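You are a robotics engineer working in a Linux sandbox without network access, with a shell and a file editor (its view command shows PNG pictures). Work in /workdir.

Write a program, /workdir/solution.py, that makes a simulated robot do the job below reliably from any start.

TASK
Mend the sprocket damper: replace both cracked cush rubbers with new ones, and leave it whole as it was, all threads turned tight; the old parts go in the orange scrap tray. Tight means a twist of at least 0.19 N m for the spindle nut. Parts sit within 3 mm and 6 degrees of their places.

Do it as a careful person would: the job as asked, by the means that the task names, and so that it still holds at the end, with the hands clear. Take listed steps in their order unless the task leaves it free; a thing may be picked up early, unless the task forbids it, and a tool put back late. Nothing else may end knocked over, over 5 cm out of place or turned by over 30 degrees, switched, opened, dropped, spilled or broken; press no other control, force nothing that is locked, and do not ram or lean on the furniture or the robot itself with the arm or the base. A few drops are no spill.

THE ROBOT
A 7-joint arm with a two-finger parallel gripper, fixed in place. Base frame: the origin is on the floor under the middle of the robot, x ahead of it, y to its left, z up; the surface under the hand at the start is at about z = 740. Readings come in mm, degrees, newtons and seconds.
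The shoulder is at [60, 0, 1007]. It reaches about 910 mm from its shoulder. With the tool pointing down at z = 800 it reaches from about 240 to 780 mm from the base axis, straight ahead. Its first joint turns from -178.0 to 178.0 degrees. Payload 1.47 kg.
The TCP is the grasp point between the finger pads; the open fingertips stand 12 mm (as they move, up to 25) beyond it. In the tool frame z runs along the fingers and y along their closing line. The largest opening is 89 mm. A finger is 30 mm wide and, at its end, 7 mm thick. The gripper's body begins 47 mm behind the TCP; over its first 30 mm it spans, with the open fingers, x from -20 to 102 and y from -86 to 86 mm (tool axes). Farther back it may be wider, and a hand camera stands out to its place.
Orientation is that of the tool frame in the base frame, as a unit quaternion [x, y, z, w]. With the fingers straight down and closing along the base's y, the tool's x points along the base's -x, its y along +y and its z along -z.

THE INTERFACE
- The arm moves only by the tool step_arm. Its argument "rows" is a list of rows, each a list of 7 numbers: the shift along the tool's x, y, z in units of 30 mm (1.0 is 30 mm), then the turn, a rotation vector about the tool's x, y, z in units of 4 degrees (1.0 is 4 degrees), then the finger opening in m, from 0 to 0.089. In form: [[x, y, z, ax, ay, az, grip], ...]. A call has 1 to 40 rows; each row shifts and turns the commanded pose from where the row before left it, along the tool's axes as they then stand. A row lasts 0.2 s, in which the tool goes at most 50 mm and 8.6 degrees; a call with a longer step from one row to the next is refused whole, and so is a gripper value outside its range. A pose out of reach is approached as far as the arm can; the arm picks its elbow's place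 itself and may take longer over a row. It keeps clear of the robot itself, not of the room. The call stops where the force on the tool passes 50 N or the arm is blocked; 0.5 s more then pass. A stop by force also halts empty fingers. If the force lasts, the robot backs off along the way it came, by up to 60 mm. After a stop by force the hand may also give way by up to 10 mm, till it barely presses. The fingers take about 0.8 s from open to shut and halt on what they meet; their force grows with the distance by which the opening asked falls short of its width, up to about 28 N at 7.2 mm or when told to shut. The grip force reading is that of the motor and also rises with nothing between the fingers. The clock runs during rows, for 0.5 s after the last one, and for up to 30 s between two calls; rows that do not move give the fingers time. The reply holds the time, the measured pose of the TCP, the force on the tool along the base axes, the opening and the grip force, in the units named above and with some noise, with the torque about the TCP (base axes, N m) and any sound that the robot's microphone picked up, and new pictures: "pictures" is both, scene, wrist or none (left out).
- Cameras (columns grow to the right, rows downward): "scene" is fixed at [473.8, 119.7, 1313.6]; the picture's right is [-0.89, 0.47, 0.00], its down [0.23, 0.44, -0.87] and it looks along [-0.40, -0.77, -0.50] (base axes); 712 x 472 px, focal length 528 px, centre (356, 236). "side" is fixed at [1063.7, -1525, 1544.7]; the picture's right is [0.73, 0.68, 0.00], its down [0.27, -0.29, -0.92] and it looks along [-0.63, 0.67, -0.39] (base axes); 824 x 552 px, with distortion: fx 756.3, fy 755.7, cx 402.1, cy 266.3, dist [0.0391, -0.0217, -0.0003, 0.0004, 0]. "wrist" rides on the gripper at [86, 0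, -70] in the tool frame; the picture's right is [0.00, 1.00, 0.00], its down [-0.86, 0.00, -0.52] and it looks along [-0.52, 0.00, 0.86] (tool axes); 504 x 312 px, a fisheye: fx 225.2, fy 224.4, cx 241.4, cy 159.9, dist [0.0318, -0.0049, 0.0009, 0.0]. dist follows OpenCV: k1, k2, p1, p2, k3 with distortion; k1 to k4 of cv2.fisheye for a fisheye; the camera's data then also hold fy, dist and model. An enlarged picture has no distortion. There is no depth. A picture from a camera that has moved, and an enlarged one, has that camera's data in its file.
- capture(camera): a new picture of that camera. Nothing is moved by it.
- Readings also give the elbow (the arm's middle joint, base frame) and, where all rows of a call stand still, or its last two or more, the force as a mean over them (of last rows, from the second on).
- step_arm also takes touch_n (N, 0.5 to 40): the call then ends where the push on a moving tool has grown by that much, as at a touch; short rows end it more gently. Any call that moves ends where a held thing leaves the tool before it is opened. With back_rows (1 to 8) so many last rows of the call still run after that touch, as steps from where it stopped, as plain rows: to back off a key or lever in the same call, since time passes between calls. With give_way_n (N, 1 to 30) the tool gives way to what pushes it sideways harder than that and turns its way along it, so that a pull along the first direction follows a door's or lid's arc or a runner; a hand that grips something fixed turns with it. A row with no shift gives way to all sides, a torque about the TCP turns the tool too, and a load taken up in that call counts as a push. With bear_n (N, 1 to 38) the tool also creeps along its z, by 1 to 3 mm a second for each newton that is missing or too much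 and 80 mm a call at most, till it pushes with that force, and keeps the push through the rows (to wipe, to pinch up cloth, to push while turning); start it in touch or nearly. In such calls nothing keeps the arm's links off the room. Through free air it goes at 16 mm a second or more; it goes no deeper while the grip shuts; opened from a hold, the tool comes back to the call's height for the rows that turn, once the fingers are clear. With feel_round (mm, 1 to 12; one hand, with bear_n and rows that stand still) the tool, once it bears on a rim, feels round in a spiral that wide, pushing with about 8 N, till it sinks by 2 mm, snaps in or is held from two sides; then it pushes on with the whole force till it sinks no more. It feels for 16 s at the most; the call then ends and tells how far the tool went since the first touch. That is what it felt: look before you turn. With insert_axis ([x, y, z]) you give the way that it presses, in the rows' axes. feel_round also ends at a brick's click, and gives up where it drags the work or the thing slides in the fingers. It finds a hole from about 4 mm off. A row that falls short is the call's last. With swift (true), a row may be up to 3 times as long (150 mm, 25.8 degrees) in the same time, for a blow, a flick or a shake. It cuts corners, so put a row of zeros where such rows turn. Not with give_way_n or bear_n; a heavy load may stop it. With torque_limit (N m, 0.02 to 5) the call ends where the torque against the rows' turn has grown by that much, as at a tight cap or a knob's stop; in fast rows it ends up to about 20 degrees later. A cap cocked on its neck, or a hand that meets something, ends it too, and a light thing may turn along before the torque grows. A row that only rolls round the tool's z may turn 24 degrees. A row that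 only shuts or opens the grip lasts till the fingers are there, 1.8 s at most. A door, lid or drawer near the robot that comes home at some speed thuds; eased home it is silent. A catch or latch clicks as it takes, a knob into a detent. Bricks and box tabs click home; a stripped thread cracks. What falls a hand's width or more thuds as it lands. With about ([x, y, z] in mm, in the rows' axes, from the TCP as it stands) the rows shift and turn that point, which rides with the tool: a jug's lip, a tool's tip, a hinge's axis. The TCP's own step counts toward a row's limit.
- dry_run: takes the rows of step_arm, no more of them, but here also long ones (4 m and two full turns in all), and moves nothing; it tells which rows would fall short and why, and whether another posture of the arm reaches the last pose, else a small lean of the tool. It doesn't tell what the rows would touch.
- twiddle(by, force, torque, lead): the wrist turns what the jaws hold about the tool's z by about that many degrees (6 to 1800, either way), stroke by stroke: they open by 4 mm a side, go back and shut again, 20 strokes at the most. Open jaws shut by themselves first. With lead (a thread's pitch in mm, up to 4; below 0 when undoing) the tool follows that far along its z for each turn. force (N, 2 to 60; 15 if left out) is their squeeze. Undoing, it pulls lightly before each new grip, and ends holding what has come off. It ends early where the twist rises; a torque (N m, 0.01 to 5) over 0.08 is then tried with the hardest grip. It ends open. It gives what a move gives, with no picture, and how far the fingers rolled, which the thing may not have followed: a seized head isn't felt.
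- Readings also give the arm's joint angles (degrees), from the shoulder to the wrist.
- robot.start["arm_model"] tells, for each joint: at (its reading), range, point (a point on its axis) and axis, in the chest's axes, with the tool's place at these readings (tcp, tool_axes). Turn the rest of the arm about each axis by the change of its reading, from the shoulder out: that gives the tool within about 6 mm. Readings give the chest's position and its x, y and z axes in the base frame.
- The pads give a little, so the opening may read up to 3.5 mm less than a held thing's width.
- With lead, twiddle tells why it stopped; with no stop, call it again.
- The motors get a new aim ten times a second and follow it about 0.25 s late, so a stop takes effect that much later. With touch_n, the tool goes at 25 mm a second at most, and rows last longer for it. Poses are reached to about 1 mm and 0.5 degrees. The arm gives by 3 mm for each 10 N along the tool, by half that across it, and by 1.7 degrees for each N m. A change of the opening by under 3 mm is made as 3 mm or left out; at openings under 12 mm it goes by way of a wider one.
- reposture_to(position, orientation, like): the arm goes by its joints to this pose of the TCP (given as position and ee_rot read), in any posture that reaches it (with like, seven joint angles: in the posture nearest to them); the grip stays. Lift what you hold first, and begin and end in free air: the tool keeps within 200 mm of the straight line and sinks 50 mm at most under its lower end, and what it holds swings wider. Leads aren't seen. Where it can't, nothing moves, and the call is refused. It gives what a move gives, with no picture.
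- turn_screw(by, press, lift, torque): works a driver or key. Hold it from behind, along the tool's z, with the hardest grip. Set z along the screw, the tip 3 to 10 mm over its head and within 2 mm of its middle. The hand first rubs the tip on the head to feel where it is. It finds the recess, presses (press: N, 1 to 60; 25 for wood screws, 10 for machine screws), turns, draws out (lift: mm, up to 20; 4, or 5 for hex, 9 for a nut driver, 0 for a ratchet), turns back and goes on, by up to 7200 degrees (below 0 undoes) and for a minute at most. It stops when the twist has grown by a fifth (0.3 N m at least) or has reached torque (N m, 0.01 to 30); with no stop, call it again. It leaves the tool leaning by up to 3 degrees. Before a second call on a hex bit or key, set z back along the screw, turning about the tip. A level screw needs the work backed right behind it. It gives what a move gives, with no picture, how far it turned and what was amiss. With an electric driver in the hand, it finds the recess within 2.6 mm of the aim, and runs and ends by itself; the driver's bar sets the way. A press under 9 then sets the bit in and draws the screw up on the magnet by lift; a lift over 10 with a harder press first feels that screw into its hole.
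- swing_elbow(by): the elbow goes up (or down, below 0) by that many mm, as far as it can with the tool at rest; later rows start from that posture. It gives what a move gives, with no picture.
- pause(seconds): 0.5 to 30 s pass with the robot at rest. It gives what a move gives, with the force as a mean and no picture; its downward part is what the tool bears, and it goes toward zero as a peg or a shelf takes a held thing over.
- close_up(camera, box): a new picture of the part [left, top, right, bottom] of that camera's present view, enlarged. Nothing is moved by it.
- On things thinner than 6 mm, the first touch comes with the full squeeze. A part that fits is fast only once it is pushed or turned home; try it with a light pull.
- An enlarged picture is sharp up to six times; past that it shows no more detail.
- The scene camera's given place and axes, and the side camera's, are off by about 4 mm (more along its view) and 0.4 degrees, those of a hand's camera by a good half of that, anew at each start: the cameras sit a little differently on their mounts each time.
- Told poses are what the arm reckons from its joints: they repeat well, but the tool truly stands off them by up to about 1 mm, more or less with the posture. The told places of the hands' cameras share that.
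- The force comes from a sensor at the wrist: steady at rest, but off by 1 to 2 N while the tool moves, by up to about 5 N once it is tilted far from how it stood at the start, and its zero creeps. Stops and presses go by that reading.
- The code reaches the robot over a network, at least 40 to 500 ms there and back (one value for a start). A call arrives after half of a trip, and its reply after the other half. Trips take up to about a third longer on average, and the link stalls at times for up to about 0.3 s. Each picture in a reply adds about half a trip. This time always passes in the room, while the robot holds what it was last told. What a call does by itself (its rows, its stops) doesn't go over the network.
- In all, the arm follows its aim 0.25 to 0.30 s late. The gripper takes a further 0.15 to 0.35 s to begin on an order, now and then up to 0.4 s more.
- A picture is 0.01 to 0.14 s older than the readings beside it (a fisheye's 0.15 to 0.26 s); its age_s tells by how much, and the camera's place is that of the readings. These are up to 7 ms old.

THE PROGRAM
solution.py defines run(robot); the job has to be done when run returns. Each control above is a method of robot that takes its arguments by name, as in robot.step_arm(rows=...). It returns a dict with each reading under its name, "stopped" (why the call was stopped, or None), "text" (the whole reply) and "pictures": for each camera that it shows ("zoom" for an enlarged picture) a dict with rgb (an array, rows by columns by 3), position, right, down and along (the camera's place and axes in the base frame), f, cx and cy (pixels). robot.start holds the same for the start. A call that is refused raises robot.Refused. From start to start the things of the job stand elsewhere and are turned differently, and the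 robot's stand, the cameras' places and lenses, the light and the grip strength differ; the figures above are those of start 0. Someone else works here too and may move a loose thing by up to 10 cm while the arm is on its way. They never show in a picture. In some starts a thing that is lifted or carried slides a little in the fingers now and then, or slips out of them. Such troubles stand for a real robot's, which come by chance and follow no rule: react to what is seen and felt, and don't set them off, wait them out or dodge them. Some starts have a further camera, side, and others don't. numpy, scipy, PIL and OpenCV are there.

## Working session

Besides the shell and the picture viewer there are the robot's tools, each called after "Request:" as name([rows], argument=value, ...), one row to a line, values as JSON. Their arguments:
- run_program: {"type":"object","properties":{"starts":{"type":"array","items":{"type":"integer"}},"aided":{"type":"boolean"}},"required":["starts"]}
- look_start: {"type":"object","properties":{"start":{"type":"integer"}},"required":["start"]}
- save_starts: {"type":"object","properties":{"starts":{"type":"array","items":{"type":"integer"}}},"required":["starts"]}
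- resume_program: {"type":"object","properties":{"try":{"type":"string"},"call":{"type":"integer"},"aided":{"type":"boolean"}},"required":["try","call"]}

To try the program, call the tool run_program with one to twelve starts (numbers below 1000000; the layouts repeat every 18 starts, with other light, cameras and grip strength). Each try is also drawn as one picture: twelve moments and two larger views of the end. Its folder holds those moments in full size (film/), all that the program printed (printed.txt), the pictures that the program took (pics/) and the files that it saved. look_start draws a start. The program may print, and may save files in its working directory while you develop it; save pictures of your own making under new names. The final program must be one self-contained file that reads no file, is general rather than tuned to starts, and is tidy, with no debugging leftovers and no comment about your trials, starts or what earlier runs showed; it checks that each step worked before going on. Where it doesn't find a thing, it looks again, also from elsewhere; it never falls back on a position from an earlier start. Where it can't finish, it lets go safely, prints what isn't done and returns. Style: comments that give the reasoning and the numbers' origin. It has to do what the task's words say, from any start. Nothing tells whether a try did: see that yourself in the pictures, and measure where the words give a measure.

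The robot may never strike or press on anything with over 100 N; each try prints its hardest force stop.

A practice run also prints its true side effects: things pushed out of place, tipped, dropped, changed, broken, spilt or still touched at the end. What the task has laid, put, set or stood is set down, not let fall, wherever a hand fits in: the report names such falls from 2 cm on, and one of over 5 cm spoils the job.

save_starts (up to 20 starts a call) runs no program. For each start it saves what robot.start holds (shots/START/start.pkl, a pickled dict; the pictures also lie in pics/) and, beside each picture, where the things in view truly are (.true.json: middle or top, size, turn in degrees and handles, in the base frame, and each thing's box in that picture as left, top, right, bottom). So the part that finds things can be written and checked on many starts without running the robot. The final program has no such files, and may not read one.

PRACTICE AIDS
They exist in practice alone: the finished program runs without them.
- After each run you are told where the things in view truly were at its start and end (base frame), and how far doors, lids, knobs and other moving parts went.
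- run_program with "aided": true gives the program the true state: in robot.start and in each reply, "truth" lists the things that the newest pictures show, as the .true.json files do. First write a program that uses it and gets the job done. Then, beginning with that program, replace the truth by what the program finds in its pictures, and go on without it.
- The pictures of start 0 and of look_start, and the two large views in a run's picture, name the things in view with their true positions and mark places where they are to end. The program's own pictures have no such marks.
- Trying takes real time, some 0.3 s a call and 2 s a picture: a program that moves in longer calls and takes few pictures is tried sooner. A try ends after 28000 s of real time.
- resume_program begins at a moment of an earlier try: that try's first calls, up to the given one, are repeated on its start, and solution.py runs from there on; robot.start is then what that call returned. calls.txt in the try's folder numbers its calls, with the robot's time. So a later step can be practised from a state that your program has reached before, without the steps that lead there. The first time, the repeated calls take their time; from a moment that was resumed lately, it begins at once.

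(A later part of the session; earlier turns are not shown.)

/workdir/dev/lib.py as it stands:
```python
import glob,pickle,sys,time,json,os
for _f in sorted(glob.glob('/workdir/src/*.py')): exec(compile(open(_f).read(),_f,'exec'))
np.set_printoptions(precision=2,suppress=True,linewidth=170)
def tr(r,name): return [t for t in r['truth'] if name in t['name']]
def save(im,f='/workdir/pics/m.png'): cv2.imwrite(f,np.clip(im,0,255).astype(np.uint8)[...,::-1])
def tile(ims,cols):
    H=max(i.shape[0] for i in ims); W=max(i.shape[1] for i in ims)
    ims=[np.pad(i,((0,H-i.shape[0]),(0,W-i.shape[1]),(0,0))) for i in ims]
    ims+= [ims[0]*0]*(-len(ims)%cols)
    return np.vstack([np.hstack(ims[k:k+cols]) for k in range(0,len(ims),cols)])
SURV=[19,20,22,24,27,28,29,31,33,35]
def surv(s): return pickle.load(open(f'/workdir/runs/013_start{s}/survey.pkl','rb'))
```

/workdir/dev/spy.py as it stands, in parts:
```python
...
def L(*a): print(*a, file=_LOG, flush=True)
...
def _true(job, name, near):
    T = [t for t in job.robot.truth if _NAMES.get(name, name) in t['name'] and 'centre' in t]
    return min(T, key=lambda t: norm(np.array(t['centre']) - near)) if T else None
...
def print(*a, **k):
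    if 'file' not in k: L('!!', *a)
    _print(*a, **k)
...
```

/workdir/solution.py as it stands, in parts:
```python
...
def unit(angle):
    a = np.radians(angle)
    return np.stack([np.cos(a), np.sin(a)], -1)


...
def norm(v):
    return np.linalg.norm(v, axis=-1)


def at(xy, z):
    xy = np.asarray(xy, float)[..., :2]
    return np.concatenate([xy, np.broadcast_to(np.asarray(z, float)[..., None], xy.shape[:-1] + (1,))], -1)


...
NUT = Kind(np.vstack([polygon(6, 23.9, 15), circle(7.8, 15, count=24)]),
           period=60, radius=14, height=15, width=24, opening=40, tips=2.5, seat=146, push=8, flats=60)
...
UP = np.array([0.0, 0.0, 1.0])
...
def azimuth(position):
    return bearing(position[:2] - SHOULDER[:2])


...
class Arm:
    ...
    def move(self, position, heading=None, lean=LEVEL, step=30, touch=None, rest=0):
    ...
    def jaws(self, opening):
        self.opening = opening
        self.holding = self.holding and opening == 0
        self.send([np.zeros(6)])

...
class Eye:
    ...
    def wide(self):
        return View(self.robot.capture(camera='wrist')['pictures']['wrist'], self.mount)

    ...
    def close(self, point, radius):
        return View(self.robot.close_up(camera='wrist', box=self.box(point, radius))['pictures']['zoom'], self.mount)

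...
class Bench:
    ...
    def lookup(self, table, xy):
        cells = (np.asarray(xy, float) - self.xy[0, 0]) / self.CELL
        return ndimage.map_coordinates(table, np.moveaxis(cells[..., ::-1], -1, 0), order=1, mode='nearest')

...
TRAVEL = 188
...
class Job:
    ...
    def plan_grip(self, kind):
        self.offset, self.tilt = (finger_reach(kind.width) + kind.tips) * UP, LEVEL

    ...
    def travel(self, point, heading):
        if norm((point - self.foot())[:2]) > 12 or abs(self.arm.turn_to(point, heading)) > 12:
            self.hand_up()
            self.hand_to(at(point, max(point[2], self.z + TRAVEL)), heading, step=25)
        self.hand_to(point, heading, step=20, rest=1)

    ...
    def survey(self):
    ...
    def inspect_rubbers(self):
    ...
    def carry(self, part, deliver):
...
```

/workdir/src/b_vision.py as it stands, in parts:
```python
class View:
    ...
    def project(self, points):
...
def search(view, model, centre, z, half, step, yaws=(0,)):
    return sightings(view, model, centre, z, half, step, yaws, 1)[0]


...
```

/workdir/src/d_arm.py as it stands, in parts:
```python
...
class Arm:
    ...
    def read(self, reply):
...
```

```bash
cd /workdir; cat > dev/h1.py <<'E'
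exec(open('/workdir/dev/lib.py').read())
def data(run):
    D=pickle.load(open(f'/workdir/runs/{run}/data.pkl','rb'))
    for d in D: d['pic']['rgb']=cv2.imdecode(d['pic']['rgb'],1)
    return D
ims=[]
for run,name,tn in (('020_start12','nut','spindle nut'),('019_start6','washer','spindle washer')):
    D=[d for d in data(run) if d['tag']=='sight' and d['name']==name and d['half']==80]
    k=0
    for d in D:
        t=[t for t in d['truth'] if tn in t['name']]
        if not t or t[0]['tilt']==0: continue
        v=View(d['pic'],d['mount']); uv=v.project(np.array(t[0]['centre']))
        h,w=v.rgb.shape[:2]
        if 60<uv[0]<w-60 and 60<uv[1]<h-60 and k<8:
            if k==0: print(t[0], v.rgb.shape)
            k+=1
            ims.append(cv2.resize(cv2.getRectSubPix(d['pic']['rgb'],(120,120),tuple(uv)),None,fx=2,fy=2,interpolation=cv2.INTER_CUBIC))
save(tile(ims,5))
E
python dev/h1.py
```

```text
{'name': 'spindle nut', 'centre': [577.0, -389.0, 752.0], 'size': [24.0, 28.0, 15.0], 'yaw': 95.0, 'tilt': 90, 'foot_top_z': [734.0, 770.0]} (504, 504, 3)
{'name': 'spindle washer', 'centre': [546.0, 214.0, 847.0], 'size': [36.0, 34.0, 4.0], 'yaw': -36.0, 'tilt': 180, 'foot_top_z': [845.0, 849.0]} (504, 504, 3)
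```

View /workdir/pics/m.png

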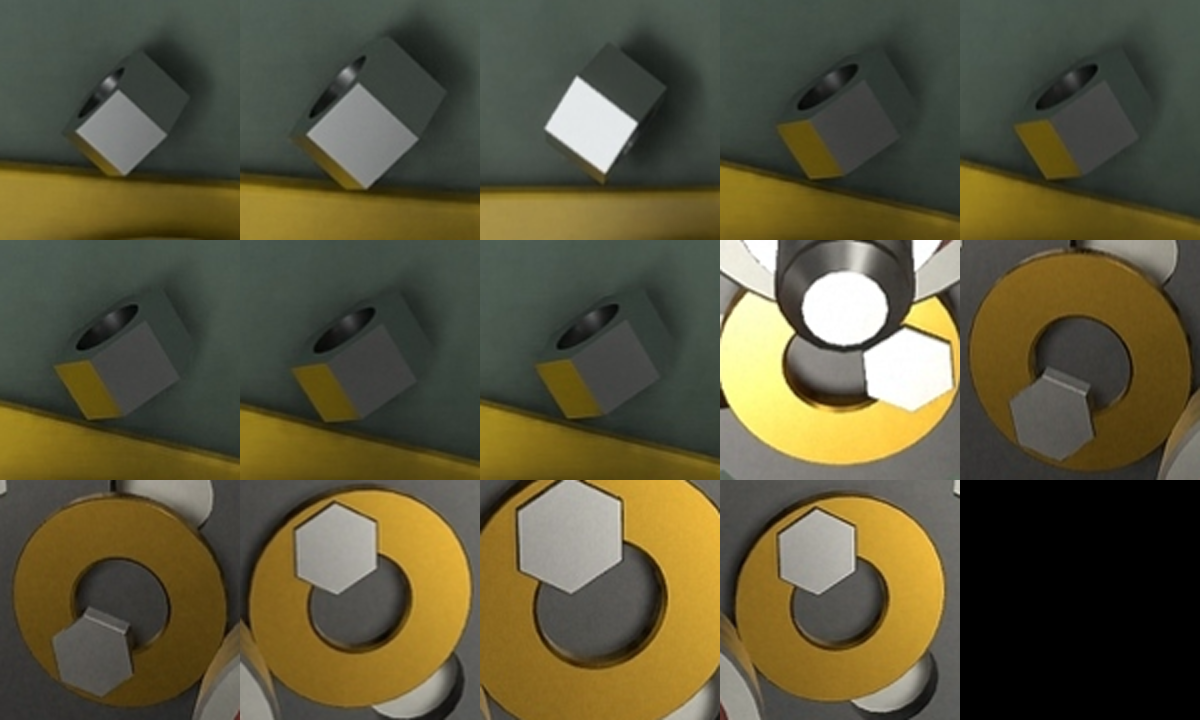

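```bash
cd /workdir; cat > dev/e13.py <<'E'

def _mend(j):
    rng = np.random.default_rng(int(abs(j.arm.position[0]) * 10 + j.robot.start['pictures']['wrist']['rgb'][50, 50, 0]))
    j.survey()
    def drop(part):
        while True:
            xy = j.hub + rng.uniform(-1, 1, 2) * (70 if rng.random() < 0.4 else 200)
            if j.bench.lookup(j.bench.inside, xy) > 90 and 330 < norm(xy) < 640: break
        lean = at(unit(rng.uniform(0, 360)) * rng.uniform(10, 40), 0)
        j.travel(at(xy, j.z + TRAVEL + 10), azimuth(xy) + rng.uniform(-90, 90))
        try: j.arm.move(j.arm.position + 10 * UP, lean=lean)
        except Trouble: pass
        j.arm.jaws(89); part.place = 'gone'
        j.plan_grip(NUT)
        j.travel(at(xy, j.z + 230), azimuth(xy)); j.eye.wide()
        t = _true(j, part.name, at(xy, 760))
        if t is None: L('  DROP', part.name, 'unseen'); return
        c = np.array(t['centre'])
        L('  DROP', part.name, xy, '->', c, t['tilt'], 'off hub', norm(c[:2] - j.hub))
        for turn in (0, 120, -120):
            try:
                spot = c[:2] + rng.uniform(-60, 60, 2)
                j.travel(at(spot, j.z + 220), azimuth(spot) + turn)
                far = j.eye.close(at(spot, j.z + 30), 110)
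                j.travel(at(c, j.z + 190), azimuth(c) + turn)
                near = j.eye.close(c, 40)
            except Trouble as e: L('!!', e); continue
            for tag, v in (('far', far), ('near', near)):
                _DATA.append(dict(tag=tag, name=part.name, pic=v.picture, mount=j.eye.mount, truth=_true(j, part.name, c), all=j.robot.truth, spot=spot, z=j.z, hub=j.hub, tint=j.bench.tint, c=c))
    for part in j.spares + j.stack[:3]: j.carry(part, drop)
    j.carry(j.stack[3], j.park)
    for part in j.inspect_rubbers(): j.carry(part, drop)
Job.mend = _mend
E
cat src/*.py dev/spy.py dev/e13.py > solution.py; python -m py_compile solution.py
```

```text
(no output)
```

Request:
run_program(starts=[0,2,3,8,9], aided=true)

```text
start 0: the program ran to its end; ended at 59 s after 44 calls; force stops 0; side effects: w rubber1 is still touched; picture: runs/021_start0/film.png
truly, at the start (base frame, mm): black cush rubber middle [193.0, -469.0, 753.0], turned -89.0 degrees; black cush rubber middle [100.0, -606.0, 819.0], turned 90.0 degrees; black cush rubber middle [205.0, -296.0, 753.0], turned -70.0 degrees; black cush rubber middle [51.0, -538.0, 819.0], turned 90.0 degrees; sprocket carrier middle [65.0, -580.0, 840.0], turned 90.0 degrees; wheel spacer middle [65.0, -580.0, 874.0], turned 90.0 degrees; spindle washer middle [65.0, -580.0, 884.0], turned 90.0 degrees; spindle nut middle [65.0, -580.0, 893.0], turned 90.0 degrees; cracked cush rubber middle [51.0, -622.0, 819.0], turned 90.0 degrees; cracked cush rubber middle [100.0, -554.0, 819.0], turned 90.0 degrees; w scrap top [89.0, -394.0, 744.0], turned 86.0 degrees; orange scrap tray middle [89.0, -394.0, 755.0], turned 86.0 degrees; sprocket damper leaflet middle [-136.0,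 -497.0, 873.0], turned 90.0 degrees
truly, at the end (base frame, mm): black cush rubber middle [253.0, -468.0, 942.0], turned -88.0 degrees; black cush rubber middle [100.0, -606.0, 819.0], turned 90.0 degrees; black cush rubber middle [205.0, -296.0, 753.0], turned -70.0 degrees; black cush rubber middle [51.0, -538.0, 819.0], turned 90.0 degrees; sprocket carrier middle [65.0, -580.0, 840.0], turned 90.0 degrees; wheel spacer middle [65.0, -580.0, 874.0], turned 90.0 degrees; spindle washer middle [65.0, -580.0, 884.0], turned 90.0 degrees; spindle nut middle [65.0, -580.0, 893.0], turned 90.0 degrees; cracked cush rubber middle [51.0, -622.0, 819.0], turned 90.0 degrees; cracked cush rubber middle [100.0, -554.0, 819.0], turned 90.0 degrees; w scrap top [89.0, -394.0, 744.0], turned 86.0 degrees; orange scrap tray middle [89.0, -394.0, 755.0], turned 86.0 degrees; sprocket damper leaflet middle [-136.0, -497.0, 873.0], turned 90.0 degrees
new rubber: the fingers shut to 0.0 mm, not on the new rubber
and 330 < norm(xy) < 640: break
       ~~~~~~~~~~~~~~^^^^^^^^^^^^^^^^^^^^
  File "solution.py", line 540, in lookup
    return ndimage.map_coordinates(table, np.moveaxis(cells[..., ::-1], -1, 0), order=1, mode='nearest')
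           ~~~~~~~~~~~~~~~~~~~~~~~^^^^^^^^^^^^^^^^^^^^^^^^^^^^^^^^^^^^^^^^^^^^^^^^^^^^^^^^^^^^^^^^^^^^^^
    raise RuntimeError('input and output rank must be > 0')
RuntimeError: input and output rank must be > 0

start 2: the program ran to its end; ended at 42 s after 30 calls; force stops 0; side effects: w rubber3 is still touched; picture: runs/021_start2/film.png
truly, at the start (base frame, mm): black cush rubber middle [421.0, 49.0, 753.0], turned 73.0 degrees; black cush rubber middle [420.0, 286.0, 819.0], turned -45.0 degrees; black cush rubber middle [409.0, 126.0, 753.0], turned 167.0 degrees; black cush rubber middle [502.0, 273.0, 819.0], turned -45.0 degrees; sprocket carrier middle [463.0, 293.0, 840.0], turned -45.0 degrees; wheel spacer middle [463.0, 293.0, 874.0], turned -45.0 degrees; spindle washer middle [463.0, 293.0, 884.0], turned -45.0 degrees; spindle nut middle [463.0, 293.0, 893.0], turned -45.0 degrees; cracked cush rubber middle [456.0, 250.0, 819.0], turned -45.0 degrees; w scrap top [562.0, 124.0, 744.0], turned -48.0 degrees; sprocket damper leaflet middle [598.0, 443.0, 873.0], turned -47.0 degrees; orange scrap tray middle [562.0, 124.0, 755.0], turned -48.0 degrees
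truly, at the end (base frame, mm): black cush rubber middle [421.0, 49.0, 753.0], turned 73.0 degrees; black cush rubber middle [420.0, 286.0, 819.0], turned -45.0 degrees; black cush rubber middle [410.0, 126.0, 941.0], turned 166.0 degrees; black cush rubber middle [502.0, 273.0, 819.0], turned -45.0 degrees; sprocket carrier middle [463.0, 293.0, 840.0], turned -45.0 degrees; wheel spacer middle [463.0, 293.0, 874.0], turned -45.0 degrees; spindle washer middle [463.0, 293.0, 884.0], turned -45.0 degrees; spindle nut middle [463.0, 293.0, 893.0], turned -45.0 degrees; cracked cush rubber middle [456.0, 250.0, 819.0], turned -45.0 degrees; w scrap top [562.0, 124.0, 744.0], turned -48.0 degrees; orange scrap tray middle [562.0, 124.0, 755.0], turned -48.0 degrees; sprocket damper leaflet middle [598.0, 443.0, 873.0], turned -47.0 degrees
and 330 < norm(xy) < 640: break
       ~~~~~~~~~~~~~~^^^^^^^^^^^^^^^^^^^^
  File "solution.py", line 540, in lookup
    return ndimage.map_coordinates(table, np.moveaxis(cells[..., ::-1], -1, 0), order=1, mode='nearest')
           ~~~~~~~~~~~~~~~~~~~~~~~^^^^^^^^^^^^^^^^^^^^^^^^^^^^^^^^^^^^^^^^^^^^^^^^^^^^^^^^^^^^^^^^^^^^^^
    raise RuntimeError('input and output rank must be > 0')
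RuntimeError: input and output rank must be > 0

start 3: the program ran to its end; ended at 49 s after 31 calls; force stops 0; side effects: w rubber3 is still touched; picture: runs/021_start3/film.png
truly, at the start (base frame, mm): black cush rubber middle [408.0, -61.0, 753.0], turned -42.0 degrees; black cush rubber middle [535.0, -322.0, 819.0], turned 135.0 degrees; black cush rubber middle [492.0, -157.0, 753.0], turned -136.0 degrees; black cush rubber middle [452.0, -309.0, 819.0], turned 135.0 degrees; sprocket carrier middle [492.0, -329.0, 840.0], turned 135.0 degrees; wheel spacer middle [492.0, -329.0, 874.0], turned 135.0 degrees; spindle washer middle [492.0, -329.0, 884.0], turned 135.0 degrees; spindle nut middle [492.0, -329.0, 893.0], turned 135.0 degrees; cracked cush rubber middle [511.0, -368.0, 819.0], turned 135.0 degrees; cracked cush rubber middle [498.0, -285.0, 819.0], turned 135.0 degrees; w scrap top [350.0, -186.0, 744.0], turned 138.0 degrees; orange scrap tray middle [350.0, -186.0, 755.0], turned 138.0 degrees
truly, at the end (base frame, mm): black cush rubber middle [408.0, -61.0, 753.0], turned -42.0 degrees; black cush rubber middle [535.0, -322.0, 819.0], turned 135.0 degrees; black cush rubber middle [493.0, -158.0, 941.0], turned -136.0 degrees; black cush rubber middle [452.0, -309.0, 819.0], turned 135.0 degrees; sprocket carrier middle [492.0, -329.0, 840.0], turned 135.0 degrees; wheel spacer middle [492.0, -329.0, 874.0], turned 135.0 degrees; spindle washer middle [492.0, -329.0, 884.0], turned 135.0 degrees; spindle nut middle [492.0, -329.0, 893.0], turned 135.0 degrees; cracked cush rubber middle [511.0, -368.0, 819.0], turned 135.0 degrees; cracked cush rubber middle [498.0, -285.0, 819.0], turned 135.0 degrees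; w scrap top [350.0, -186.0, 744.0], turned 138.0 degrees; orange scrap tray middle [350.0, -186.0, 755.0], turned 138.0 degrees; sprocket damper leaflet middle [332.0, -465.0, 873.0], turned 138.0 degrees
and 330 < norm(xy) < 640: break
       ~~~~~~~~~~~~~~^^^^^^^^^^^^^^^^^^^^
  File "solution.py", line 540, in lookup
    return ndimage.map_coordinates(table, np.moveaxis(cells[..., ::-1], -1, 0), order=1, mode='nearest')
           ~~~~~~~~~~~~~~~~~~~~~~~^^^^^^^^^^^^^^^^^^^^^^^^^^^^^^^^^^^^^^^^^^^^^^^^^^^^^^^^^^^^^^^^^^^^^^
    raise RuntimeError('input and output rank must be > 0')
RuntimeError: input and output rank must be > 0

start 8: the program ran to its end; ended at 44 s after 30 calls; force stops 0; side effects: w rubber3 is still touched; picture: runs/021_start8/film.png
truly, at the start (base frame, mm): black cush rubber middle [276.0, 302.0, 753.0], turned 135.0 degrees; black cush rubber middle [399.0, 506.0, 819.0], turned -90.0 degrees; black cush rubber middle [272.0, 422.0, 753.0], turned 170.0 degrees; black cush rubber middle [449.0, 438.0, 819.0], turned -90.0 degrees; sprocket carrier middle [435.0, 480.0, 840.0], turned -90.0 degrees; wheel spacer middle [435.0, 480.0, 874.0], turned -90.0 degrees; spindle washer middle [435.0, 480.0, 884.0], turned -90.0 degrees; spindle nut middle [435.0, 480.0, 893.0], turned -90.0 degrees; cracked cush rubber middle [449.0, 522.0, 819.0], turned -90.0 degrees; cracked cush rubber middle [399.0, 454.0, 819.0], turned -90.0 degrees; w scrap top [437.0, 254.0, 744.0], turned -88.0 degrees; orange scrap tray middle [437.0, 254.0, 755.0], turned -88.0 degrees; sprocket damper leaflet middle [635.0, 479.0, 873.0], turned -88.0 degrees
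truly, at the end (base frame, mm): black cush rubber middle [276.0, 302.0, 753.0], turned 135.0 degrees; black cush rubber middle [399.0, 506.0, 819.0], turned -90.0 degrees; black cush rubber middle [272.0, 422.0, 941.0], turned 170.0 degrees; black cush rubber middle [449.0, 438.0, 819.0], turned -90.0 degrees; sprocket carrier middle [435.0, 480.0, 840.0], turned -90.0 degrees; wheel spacer middle [435.0, 480.0, 874.0], turned -90.0 degrees; spindle washer middle [435.0, 480.0, 884.0], turned -90.0 degrees; spindle nut middle [435.0, 480.0, 893.0], turned -90.0 degrees; cracked cush rubber middle [449.0, 522.0, 819.0], turned -90.0 degrees; cracked cush rubber middle [399.0, 454.0, 819.0], turned -90.0 degrees; w scrap top [437.0, 254.0, 744.0], turned -88.0 degrees; orange scrap tray middle [437.0, 254.0, 755.0], turned -88.0 degrees; sprocket damper leaflet middle [635.0, 479.0, 873.0], turned -88.0 degrees
and 330 < norm(xy) < 640: break
       ~~~~~~~~~~~~~~^^^^^^^^^^^^^^^^^^^^
  File "solution.py", line 540, in lookup
    return ndimage.map_coordinates(table, np.moveaxis(cells[..., ::-1], -1, 0), order=1, mode='nearest')
           ~~~~~~~~~~~~~~~~~~~~~~~^^^^^^^^^^^^^^^^^^^^^^^^^^^^^^^^^^^^^^^^^^^^^^^^^^^^^^^^^^^^^^^^^^^^^^
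    raise RuntimeError('input and output rank must be > 0')
RuntimeError: input and output rank must be > 0

start 9: the program ran to its end; ended at 41 s after 30 calls; force stops 0; side effects: w rubber3 is still touched; picture: runs/021_start9/film.png
truly, at the start (base frame, mm): black cush rubber middle [324.0, 432.0, 753.0], turned -77.0 degrees; black cush rubber middle [44.0, 549.0, 819.0], turned 0.0 degrees; black cush rubber middle [158.0, 460.0, 753.0], turned -71.0 degrees; black cush rubber middle [112.0, 599.0, 819.0], turned 0.0 degrees; sprocket carrier middle [70.0, 585.0, 840.0], turned 0.0 degrees; wheel spacer middle [70.0, 585.0, 874.0], turned 0.0 degrees; spindle washer middle [70.0, 585.0, 884.0], turned 0.0 degrees; spindle nut middle [70.0, 585.0, 893.0], turned 0.0 degrees; cracked cush rubber middle [96.0, 549.0, 819.0], turned 0.0 degrees; w scrap top [280.0, 559.0, 744.0], turned -131.0 degrees
truly, at the end (base frame, mm): black cush rubber middle [324.0, 432.0, 753.0], turned -77.0 degrees; black cush rubber middle [44.0, 549.0, 819.0], turned 0.0 degrees; black cush rubber middle [157.0, 461.0, 942.0], turned -71.0 degrees; black cush rubber middle [112.0, 599.0, 819.0], turned 0.0 degrees; sprocket carrier middle [70.0, 585.0, 840.0], turned 0.0 degrees; wheel spacer middle [70.0, 585.0, 874.0], turned 0.0 degrees; spindle washer middle [70.0, 585.0, 884.0], turned 0.0 degrees; spindle nut middle [70.0, 585.0, 893.0], turned 0.0 degrees; cracked cush rubber middle [96.0, 549.0, 819.0], turned 0.0 degrees; w scrap top [280.0, 559.0, 744.0], turned -131.0 degrees; orange scrap tray middle [280.0, 559.0, 755.0], turned -131.0 degrees; sprocket damper leaflet middle [70.0, 801.0, 873.0], turned 0.0 degrees
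and 330 < norm(xy) < 640: break
       ~~~~~~~~~~~~~~^^^^^^^^^^^^^^^^^^^^
  File "solution.py", line 540, in lookup
    return ndimage.map_coordinates(table, np.moveaxis(cells[..., ::-1], -1, 0), order=1, mode='nearest')
           ~~~~~~~~~~~~~~~~~~~~~~~^^^^^^^^^^^^^^^^^^^^^^^^^^^^^^^^^^^^^^^^^^^^^^^^^^^^^^^^^^^^^^^^^^^^^^
    raise RuntimeError('input and output rank must be > 0')
RuntimeError: input and output rank must be > 0
```

```bash
cd /workdir; sed -i 's/j.bench.lookup(j.bench.inside, xy) > 90/j.bench.lookup(j.bench.inside, xy[None])[0] > 90/' dev/e13.py; cat src/*.py dev/spy.py dev/e13.py > solution.py; python -m py_compile solution.py
```

```text
(no output)
```

Request:
run_program(starts=[8], aided=true)

```text
start 8: the program ran to its end; ended at 469 s after 155 calls; force stops 0; side effects: w rubber1 on the floor; w rubber3 on the floor; w cracked3 was dropped, not set down; w cracked1 was dropped, not set down; picture: runs/022_start8/film.png
truly, at the start (base frame, mm): black cush rubber middle [276.0, 302.0, 753.0], turned 135.0 degrees; black cush rubber middle [399.0, 506.0, 819.0], turned -90.0 degrees; black cush rubber middle [272.0, 422.0, 753.0], turned 170.0 degrees; black cush rubber middle [449.0, 438.0, 819.0], turned -90.0 degrees; sprocket carrier middle [435.0, 480.0, 840.0], turned -90.0 degrees; wheel spacer middle [435.0, 480.0, 874.0], turned -90.0 degrees; spindle washer middle [435.0, 480.0, 884.0], turned -90.0 degrees; spindle nut middle [435.0, 480.0, 893.0], turned -90.0 degrees; cracked cush rubber middle [449.0, 522.0, 819.0], turned -90.0 degrees; cracked cush rubber middle [399.0, 454.0, 819.0], turned -90.0 degrees; w scrap top [437.0, 254.0, 744.0], turned -88.0 degrees; orange scrap tray middle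 [437.0, 254.0, 755.0], turned -88.0 degrees; sprocket damper leaflet middle [635.0, 479.0, 873.0], turned -88.0 degrees
truly, at the end (base frame, mm):
```

```bash
cd /workdir; grep -E '^!!|DROP|Error' runs/022_start*/log.txt | cut -c1-200
```

```text
  DROP new rubber unseen
  DROP new rubber unseen
  DROP nut unseen
  DROP washer unseen
  DROP spacer unseen
  DROP cracked rubber unseen
  DROP cracked rubber unseen
```

View /workdir/runs/022_start8/film.png

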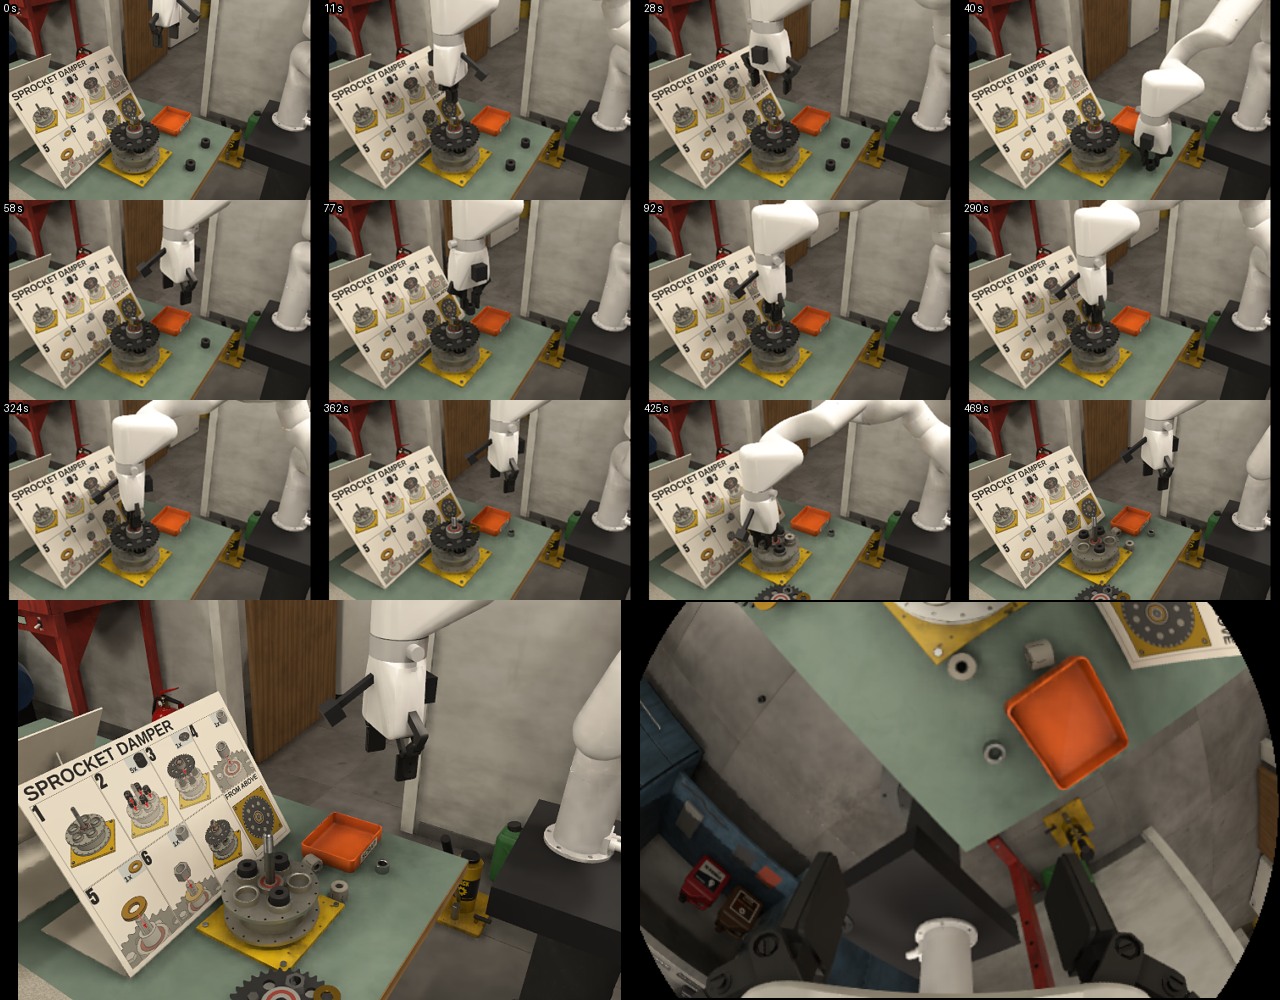

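```bash
cd /workdir; grep -B8 -A3 -m2 'DROP' runs/022_start8/log.txt | cut -c1-220; ls runs/022_start8/pics | tail -5
```

```text
      #29 t41 step 4  [271.7, 424.2, 799.2] F [0.0, 0.1, -0.3] gap 26.0 25.2 q7 139.3 ez 1270  
      #30 t44 step 9  [272.0, 424.0, 967.3] F [-0.3, 0.2, -0.2] gap 26.0 25.6 q7 148.1 ez 1299  
      #31 t50 step 27  [328.8, 427.2, 978.2] F [-0.1, 0.1, 0.0] gap 26.0 26.0 q7 -68.1 ez 1292  
      #32 t51 step 2  [328.8, 427.4, 977.3] F [-0.3, 0.0, 0.0] gap 26.0 25.5 q7 -68.0 ez 1292  
      #33 t53 step 4  [329.1, 427.2, 988.0] F [-0.3, 0.4, -0.3] gap 26.0 25.7 q7 -50.3 ez 1279  
      #34 t55 step 1  [328.8, 427.5, 987.7] F [-0.2, 0.4, -0.2] gap 88.5 0.0 q7 -50.3 ez 1280  heard: thud, thud
      #35 t58 step 12  [328.2, 427.1, 996.7] F [-0.2, 0.0, 0.0] gap 88.5 0.0 q7 -2.8 ez 1293  heard: thud
      #36 t59 step 2  [327.5, 427.2, 997.9] F [-0.2, 0.1, -0.1] gap 88.5 0.1 q7 -2.7 ez 1293  
  DROP new rubber unseen
> pick_up new rubber #37 t59
  HEAD 60 room 39 [277.  304.8 740.2]
      #38 t61 step 6  [276.2, 304.9, 966.7] F [-0.3, 0.0, -0.3] gap 42.3 0.1 q7 4.2 ez 1297  
--
      #44 t71 step 4  [275.8, 302.2, 799.4] F [-0.1, 0.2, -0.1] gap 26.0 26.1 q7 -5.7 ez 1300  
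      #45 t74 step 9  [275.3, 301.9, 968.3] F [-0.1, 0.1, 0.0] gap 26.0 26.0 q7 3.7 ez 1296  
      #46 t77 step 11  [379.5, 477.9, 978.1] F [0.0, -0.2, -0.2] gap 26.0 26.1 q7 72.8 ez 1260  
      #47 t78 step 2  [379.5, 477.8, 978.0] F [-0.1, 0.0, -0.1] gap 26.0 26.2 q7 72.6 ez 1260  
      #48 t80 step 5  [379.4, 477.1, 988.0] F [-0.3, 0.1, -1.0] gap 26.0 26.1 q7 72.9 ez 1129  
      #49 t82 step 1  [379.3, 477.2, 988.2] F [0.0, 0.2, -0.2] gap 88.8 0.0 q7 72.9 ez 1129  heard: thud, thud
      #50 t86 step 15  [379.6, 477.0, 997.4] F [-0.3, 0.3, -0.1] gap 88.8 0.1 q7 -4.4 ez 1263  heard: thud, thud, thud
      #51 t87 step 2  [379.5, 477.0, 997.6] F [-0.1, 0.1, 0.1] gap 88.8 0.1 q7 -4.4 ez 1264  
  DROP new rubber unseen
> take_off nut #52 t87
  HEAD 420 room 20 [436.  480.3 886.2]
      #53 t89 step 3  [435.9, 480.2, 958.7] F [-0.3, 0.2, 0.1] gap 40.3 0.0 q7 -13.1 ez 1238  
150_zoom.png
165_wrist.json
165_wrist.png
180_wrist.json
180_wrist.png
```

```bash
cd /workdir; python - <<'E'
s=open('dev/e13.py').read()
s=s.replace("rng.uniform(10, 40), 0)","rng.uniform(10, 40) * (0.1 if part.name == 'new rubber' else 1), 0)")
s=s.replace("for part in j.spares + j.stack[:3]: j.carry(part, drop)","for part in j.stack[:3]: j.carry(part, drop)")
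s=s.replace("for part in j.inspect_rubbers(): j.carry(part, drop)","for part in j.inspect_rubbers() + j.spares: j.carry(part, drop)")
s=s.replace("j.eye.wide()","j.eye.close(at(xy, 760), 300)")
open('dev/e13.py','w').write(s)
E
cat src/*.py dev/spy.py dev/e13.py > solution.py; python -m py_compile solution.py
```

```text
(no output)
```

Request:
run_program(starts=[8,2], aided=true)

```text
start 8: the program ran to its end; ended at 479 s after 175 calls; force stops 0; side effects: w rubber1 on the floor; w cracked1 on the floor; w cracked3 on the floor; w spindle nut is still touched; w cracked1 was dropped, not set down; w cracked3 was dropped, not set down; picture: runs/023_start8/film.png
truly, at the start (base frame, mm): black cush rubber middle [276.0, 302.0, 753.0], turned 135.0 degrees; black cush rubber middle [399.0, 506.0, 819.0], turned -90.0 degrees; black cush rubber middle [272.0, 422.0, 753.0], turned 170.0 degrees; black cush rubber middle [449.0, 438.0, 819.0], turned -90.0 degrees; sprocket carrier middle [435.0, 480.0, 840.0], turned -90.0 degrees; wheel spacer middle [435.0, 480.0, 874.0], turned -90.0 degrees; spindle washer middle [435.0, 480.0, 884.0], turned -90.0 degrees; spindle nut middle [435.0, 480.0, 893.0], turned -90.0 degrees; cracked cush rubber middle [449.0, 522.0, 819.0], turned -90.0 degrees; cracked cush rubber middle [399.0, 454.0, 819.0], turned -90.0 degrees; w scrap top [437.0, 254.0, 744.0], turned -88.0 degrees; orange scrap tray middle [437.0, 254.0, 755.0], turned -88.0 degrees; sprocket damper leaflet middle [635.0, 479.0, 873.0], turned -88.0 degrees
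truly, at the end (base frame, mm):

start 2: the program ran to its end; ended at 627 s after 284 calls; force stops 0; side effects: w rubber1 on the floor; w cracked1 on the floor; w rubber3 on the floor; w cracked1 was dropped, not set down; w cracked3 was dropped, not set down; picture: runs/023_start2/film.png
truly, at the start (base frame, mm): black cush rubber middle [421.0, 49.0, 753.0], turned 73.0 degrees; black cush rubber middle [420.0, 286.0, 819.0], turned -45.0 degrees; black cush rubber middle [409.0, 126.0, 753.0], turned 167.0 degrees; black cush rubber middle [502.0, 273.0, 819.0], turned -45.0 degrees; sprocket carrier middle [463.0, 293.0, 840.0], turned -45.0 degrees; wheel spacer middle [463.0, 293.0, 874.0], turned -45.0 degrees; spindle washer middle [463.0, 293.0, 884.0], turned -45.0 degrees; spindle nut middle [463.0, 293.0, 893.0], turned -45.0 degrees; cracked cush rubber middle [456.0, 250.0, 819.0], turned -45.0 degrees; w scrap top [562.0, 124.0, 744.0], turned -48.0 degrees; sprocket damper leaflet middle [598.0, 443.0, 873.0], turned -47.0 degrees; orange scrap tray middle [562.0, 124.0, 755.0], turned -48.0 degrees
truly, at the end (base frame, mm): black cush rubber middle [494.0, 324.0, 819.0], turned -45.0 degrees; black cush rubber middle [-480.0, 328.0, 15.0], turned -10.0 degrees; black cush rubber middle [420.0, 287.0, 819.0], turned -45.0 degrees; black cush rubber middle [386.0, -1350.0, 13.0], turned -84.0 degrees; black cush rubber middle [502.0, 273.0, 819.0], turned -45.0 degrees; sprocket carrier middle [307.0, 393.0, 766.0], turned -43.0 degrees; wheel spacer middle [282.0, 307.0, 752.0], turned -3.0 degrees; spindle washer middle [365.0, 330.0, 747.0], turned 6.0 degrees; spindle nut middle [221.0, 389.0, 747.0], turned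 -97.0 degrees; cracked cush rubber middle [85.0, 203.0, 60.0], turned 121.0 degrees; w scrap top [562.0, 124.0, 744.0], turned -48.0 degrees; sprocket damper leaflet middle [598.0, 443.0, 873.0], turned -47.0 degrees; orange scrap tray middle [562.0, 124.0, 755.0], turned -48.0 degrees
```

```bash
cd /workdir; grep -E '^!!|DROP|Error' runs/023_start*/log.txt | cut -c1-200
```

```text
runs/023_start2/log.txt:  DROP nut [367.7 404.3] -> [221. 389. 747.] 0 off hub 260.15246258862226
runs/023_start2/log.txt:  DROP washer [397.3 317.3] -> [365. 330. 747.] 163 off hub 104.6022869829755
runs/023_start2/log.txt:  DROP spacer [395.2 280.1] -> [282. 307. 752.] 90 off hub 181.93873748716604
runs/023_start2/log.txt:  DROP cracked rubber [456.3 274.9] -> [456. 250. 819.] 0 off hub 45.5227951781201
runs/023_start2/log.txt:  DROP cracked rubber [409.6 247.6] -> [ 85. 203.  60.] 90 off hub 389.530274147078
runs/023_start2/log.txt:  DROP new rubber [423.8 202.8] -> [420. 286. 819.] 0 off hub 44.434938091227565
runs/023_start2/log.txt:  DROP new rubber [465.5 244.2] -> [502. 273. 819.] 0 off hub 44.259373929504925
runs/023_start8/log.txt:  DROP nut unseen
runs/023_start8/log.txt:  DROP washer unseen
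runs/023_start8/log.txt:  DROP spacer [436.3 440.2] -> [443. 440. 853.] 0 off hub 40.95174726086999
runs/023_start8/log.txt:  DROP cracked rubber unseen
runs/023_start8/log.txt:  DROP cracked rubber unseen
runs/023_start8/log.txt:  DROP new rubber unseen
runs/023_start8/log.txt:  DROP new rubber unseen
```

```bash
cd /workdir; python - <<'E'
import glob,re
for f in sorted(glob.glob('runs/019_*/log.txt')+glob.glob('runs/020_*/log.txt')):
    L=open(f).read().split('\n'); hub=re.search(r'hub \[([^\]]*)\]',[l for l in L if 'SURVEY' in l][0]).group(1).split()
    for i,l in enumerate(L):
        if l.startswith('!!') and ('slipped' in l or 'left the tool' in l):
            ph=[x for x in L[:i] if x.startswith('>')][-1]
            c=[x for x in L[:i] if x.startswith('      #')][-1]
            p=[float(v) for v in re.search(r'\[([^\]]*)\]',c[c.index('step'):].split('}')[-1]).group(1).split(',')]
            s=[x for x in L[i:] if 'SIGHT' in x][:1]
            t=re.search(r'true \((.*?)\) err',s[0]).group(1) if s and 'true (' in s[0] else ''
            print(f[5:17],ph[2:22].ljust(20),'z %.0f'%(p[2]-740),'offhub %.0f'%((p[0]-float(hub[0]))**2+(p[1]-float(hub[1]))**2)**.5,[round(v) for v in p[:2]],'->',t, c[c.index('gap'):][:16])
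E
grep -B8 -A22 'left the tool; the commanded pose is now' runs/020_start13/log.txt | cut -c1-200
```

```text
019_start3/l park nut #31 t249    z 215 offhub 134 [592, -419] -> [592.0, -410.0, 747.0], 152.0, 0 gap 0.0 21.1 q7 
019_start3/l pick_up spacer #245  z 159 offhub 181 [561, -161] -> [494.0, -159.0, 748.0], 3.0, 180 gap 0.0 22.6 q7 
019_start6/l pick_up carrier #203 z 78 offhub 187 [542, 412] -> [542.0, 411.0, 766.0], -89.0, 0 gap 7.1 0.1 q7 1
019_start6/l fit_ring washer #280 z 212 offhub 1 [586, 231] -> [546.0, 214.0, 847.0], -36.0, 180 gap 23.7 0.5 q7 
020_start12/ pick_up nut #279 t71 z 48 offhub 137 [584, -431] -> [583.0, -429.0, 747.0], -1.0, 0 gap 0.0 22.4 q7 
020_start12/ pick_up nut #294 t73 z 153 offhub 137 [584, -430] -> [577.0, -389.0, 752.0], 95.0, 90 gap 0.0 22.4 q7 
020_start13/ park carrier #84 t32 z 98 offhub 185 [441, 510] -> [422.0, 501.0, 766.0], -113.0, 0 gap 0.0 18.6 q7 
020_start13/ press_home carrier # z 151 offhub 1 [485, 331] -> [485.0, 330.0, 840.0], -90.0, 0 gap 14.7 1.1 q7 
020_start13/ take_off carrier #24 z 199 offhub 0 [485, 330] -> [485.0, 330.0, 840.0], -90.0, 0 gap 27.3 1.8 q7 
020_start13/ pick_up nut #326 t76 z 48 offhub 168 [353, 226] -> [354.0, 226.0, 747.0], 29.0, 0 gap 0.0 20.2 q7 
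020_start14/ pick_up washer #253  z 156 offhub 154 [179, -456] -> [178.0, -455.0, 742.0], -147.0, 0 gap 0.0 18.0 q7 
020_start15/ fit_rubber new rubbe z 131 offhub 43 [604, 149] -> [602.0, 150.0, 824.0], 61.0, 15 gap 0.0 19.9 q7 
020_start16/ take_off spacer #58  z 215 offhub 1 [491, -400] -> [492.0, -399.0, 874.0], 134.0, 0 gap 0.0 22.9 q7 
020_start17/ park nut #34 t237    z 164 offhub 131 [247, 665] -> [256.0, 672.0, 747.0], 166.0, 0 gap 0.0 17.8 q7 
020_start7/l take_off carrier #79 z 163 offhub 1 [436, 481] -> [435.0, 480.0, 840.0], -90.0, 0 gap 37.2 0.1 q7 
020_start7/l pick_up spacer #249  z 48 offhub 156 [300, 404] -> [298.0, 410.0, 748.0], -88.0, 0 gap 0.0 20.6 q7 
020_start7/l pick_up spacer #263  z 144 offhub 155 [298, 410] -> [279.0, 386.0, 748.0], -91.0, 0 gap 0.0 22.9 q7 
      #236 t602 step 4  [486.5, 330.9, 896.8] F [0.0, 0.5, -0.5] gap 70.3 0.1 q7 -45.9 ez 1267  
> press_home carrier #236 t602
      #237 t604 step 1  [486.4, 330.9, 896.5] F [-0.2, 0.4, -0.5] gap 21.3 0.1 q7 -45.9 ez 1268  
      #238 t605 step 1 {'touch_n': 3} [485.1, 330.7, 894.2] F [-0.3, 0.8, -0.2] gap 21.3 0.1 q7 -45.9 ez 1270  
      #239 t607 step 6 {'touch_n': 2} [485.2, 330.6, 891.0] F [-0.3, 0.7, -0.1] gap 21.3 0.2 q7 -45.8 ez 1269 row 6: TOUCH now lies on the row's line, as far along as the 
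      #240 t608 step 3  [485.5, 330.7, 891.0] F [-1.8, -1.8, 9.2] gap 21.7 1.1 q7 -45.7 ez 1269  
      #241 t609 step 2  [485.7, 331.0, 891.0] F [-5.1, -4.6, 19.3] gap 22.4 3.2 q7 -45.8 ez 1267  
      #242 t610 step 3  [485.0, 331.3, 891.4] F [0.2, 0.2, 2.8] gap 14.7 1.1 q7 -45.7 ez 1267 row 2: the held thing left the tool; the commanded pose is n 
!! carrier: stopped in row 2: the held thing left the tool; the commanded pose is now the measured one
      #243 t613 step 10  [485.3, 331.3, 986.4] F [-0.2, 0.8, -0.8] gap 21.3 0.1 q7 -47.9 ez 1279  
> take_off carrier #243 t613
  HEAD 90 room 20 [484.8 330.2 813.7]
      #244 t615 step 5  [484.8, 329.9, 916.8] F [-0.2, 1.0, -0.2] gap 70.0 0.1 q7 -46.7 ez 1273  
      #245 t616 step 3  [484.4, 329.8, 893.7] F [-0.3, 0.2, -0.1] gap 70.0 0.1 q7 -46.1 ez 1269  
      #246 t618 step 7 {'touch_n': 4} [484.6, 330.3, 872.6] F [0.2, 0.7, -0.3] gap 70.0 0.0 q7 -45.3 ez 1264  
      #247 t620 step 1  [484.8, 330.3, 872.8] F [-2.1, -0.5, 1.5] gap 47.6 25.4 q7 -45.3 ez 1264  
      #248 t623 step 11  [484.6, 330.2, 900.0] F [1.0, 0.4, -6.9] gap 47.6 24.8 q7 -46.1 ez 1270  
      #249 t625 step 9  [484.6, 330.0, 939.2] F [-0.3, 0.8, 0.0] gap 27.3 1.8 q7 -47.3 ez 1277 row 4: the held thing left the tool; the commanded pose is n 
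!! carrier: it slipped out of the fingers
      #250 t627 step 1  [484.8, 330.1, 939.4] F [-0.1, 0.7, 0.1] gap 69.6 0.2 q7 -47.3 ez 1277  
      #251 t628 step 5  [484.5, 329.8, 987.5] F [-0.4, 0.6, -0.1] gap 69.6 0.1 q7 -48.2 ez 1281  
> hunt carrier #251 t628
      #252 t630 step 7  [484.5, 329.7, 1019.0] F [-1.2, 0.3, 0.2] gap 88.5 0.0 q7 3.3 ez 1283  
      #253 t632 step 2  [484.8, 329.9, 1019.1] F [-0.4, 0.5, 0.1] gap 88.9 0.0 q7 3.2 ez 1283  
  SIGHT carrier half 3 score 0.78 [485.  330.3 814.    0.3] true ([485.0, 330.0, 840.0], -90.0, 0) err [0.  0.3]
> take_off carrier #254 t632
  HEAD 414 room 20 [485.  330.3 814. ]
      #255 t634 step 3  [484.5, 330.0, 985.9] F [-0.3, 0.3, 0.0] gap 69.6 0.1 q7 -12.8 ez 1280  
      #256 t635 step 5  [484.7, 330.9, 917.0] F [-0.2, 0.5, -0.3] gap 69.6 0.1 q7 -11.5 ez 1274  
      #257 t637 step 3  [485.3, 330.6, 894.9] F [0.0, 0.8, -0.1] gap 69.6 0.1 q7 -10.9 ez 1270  
      #258 t639 step 7 {'touch_n': 4} [484.8, 330.3, 872.4] F [0.0, 0.3, 0.2] gap 69.6 0.2 q7 -10.3 ez 1266  
```

```bash
cd /workdir; cat >> dev/lib.py <<'E'

def data(run):
    D=pickle.load(open(f'/workdir/runs/{run}/data.pkl','rb'))
    for d in D: d['pic']['rgb']=cv2.imdecode(d['pic']['rgb'],1)
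    return D
E
cat > dev/h2.py <<'E'
exec(open('/workdir/dev/lib.py').read())
ims=[]
for run in ('023_start2','023_start8'):
    for d in data(run):
        if d['tag']=='near' and 'rubber' not in d['name']: ims.append(cv2.resize(d['pic']['rgb'],(240,240),interpolation=cv2.INTER_AREA))
im=cv2.imread('/workdir/runs/022_start8/pics/180_wrist.png')[...,::-1]
ims.append(cv2.resize(im[0:80,215:335],(360,240),interpolation=cv2.INTER_CUBIC)[:,60:300])
save(tile(ims,5))
E
python dev/h2.py
```

```text
(no output)
```

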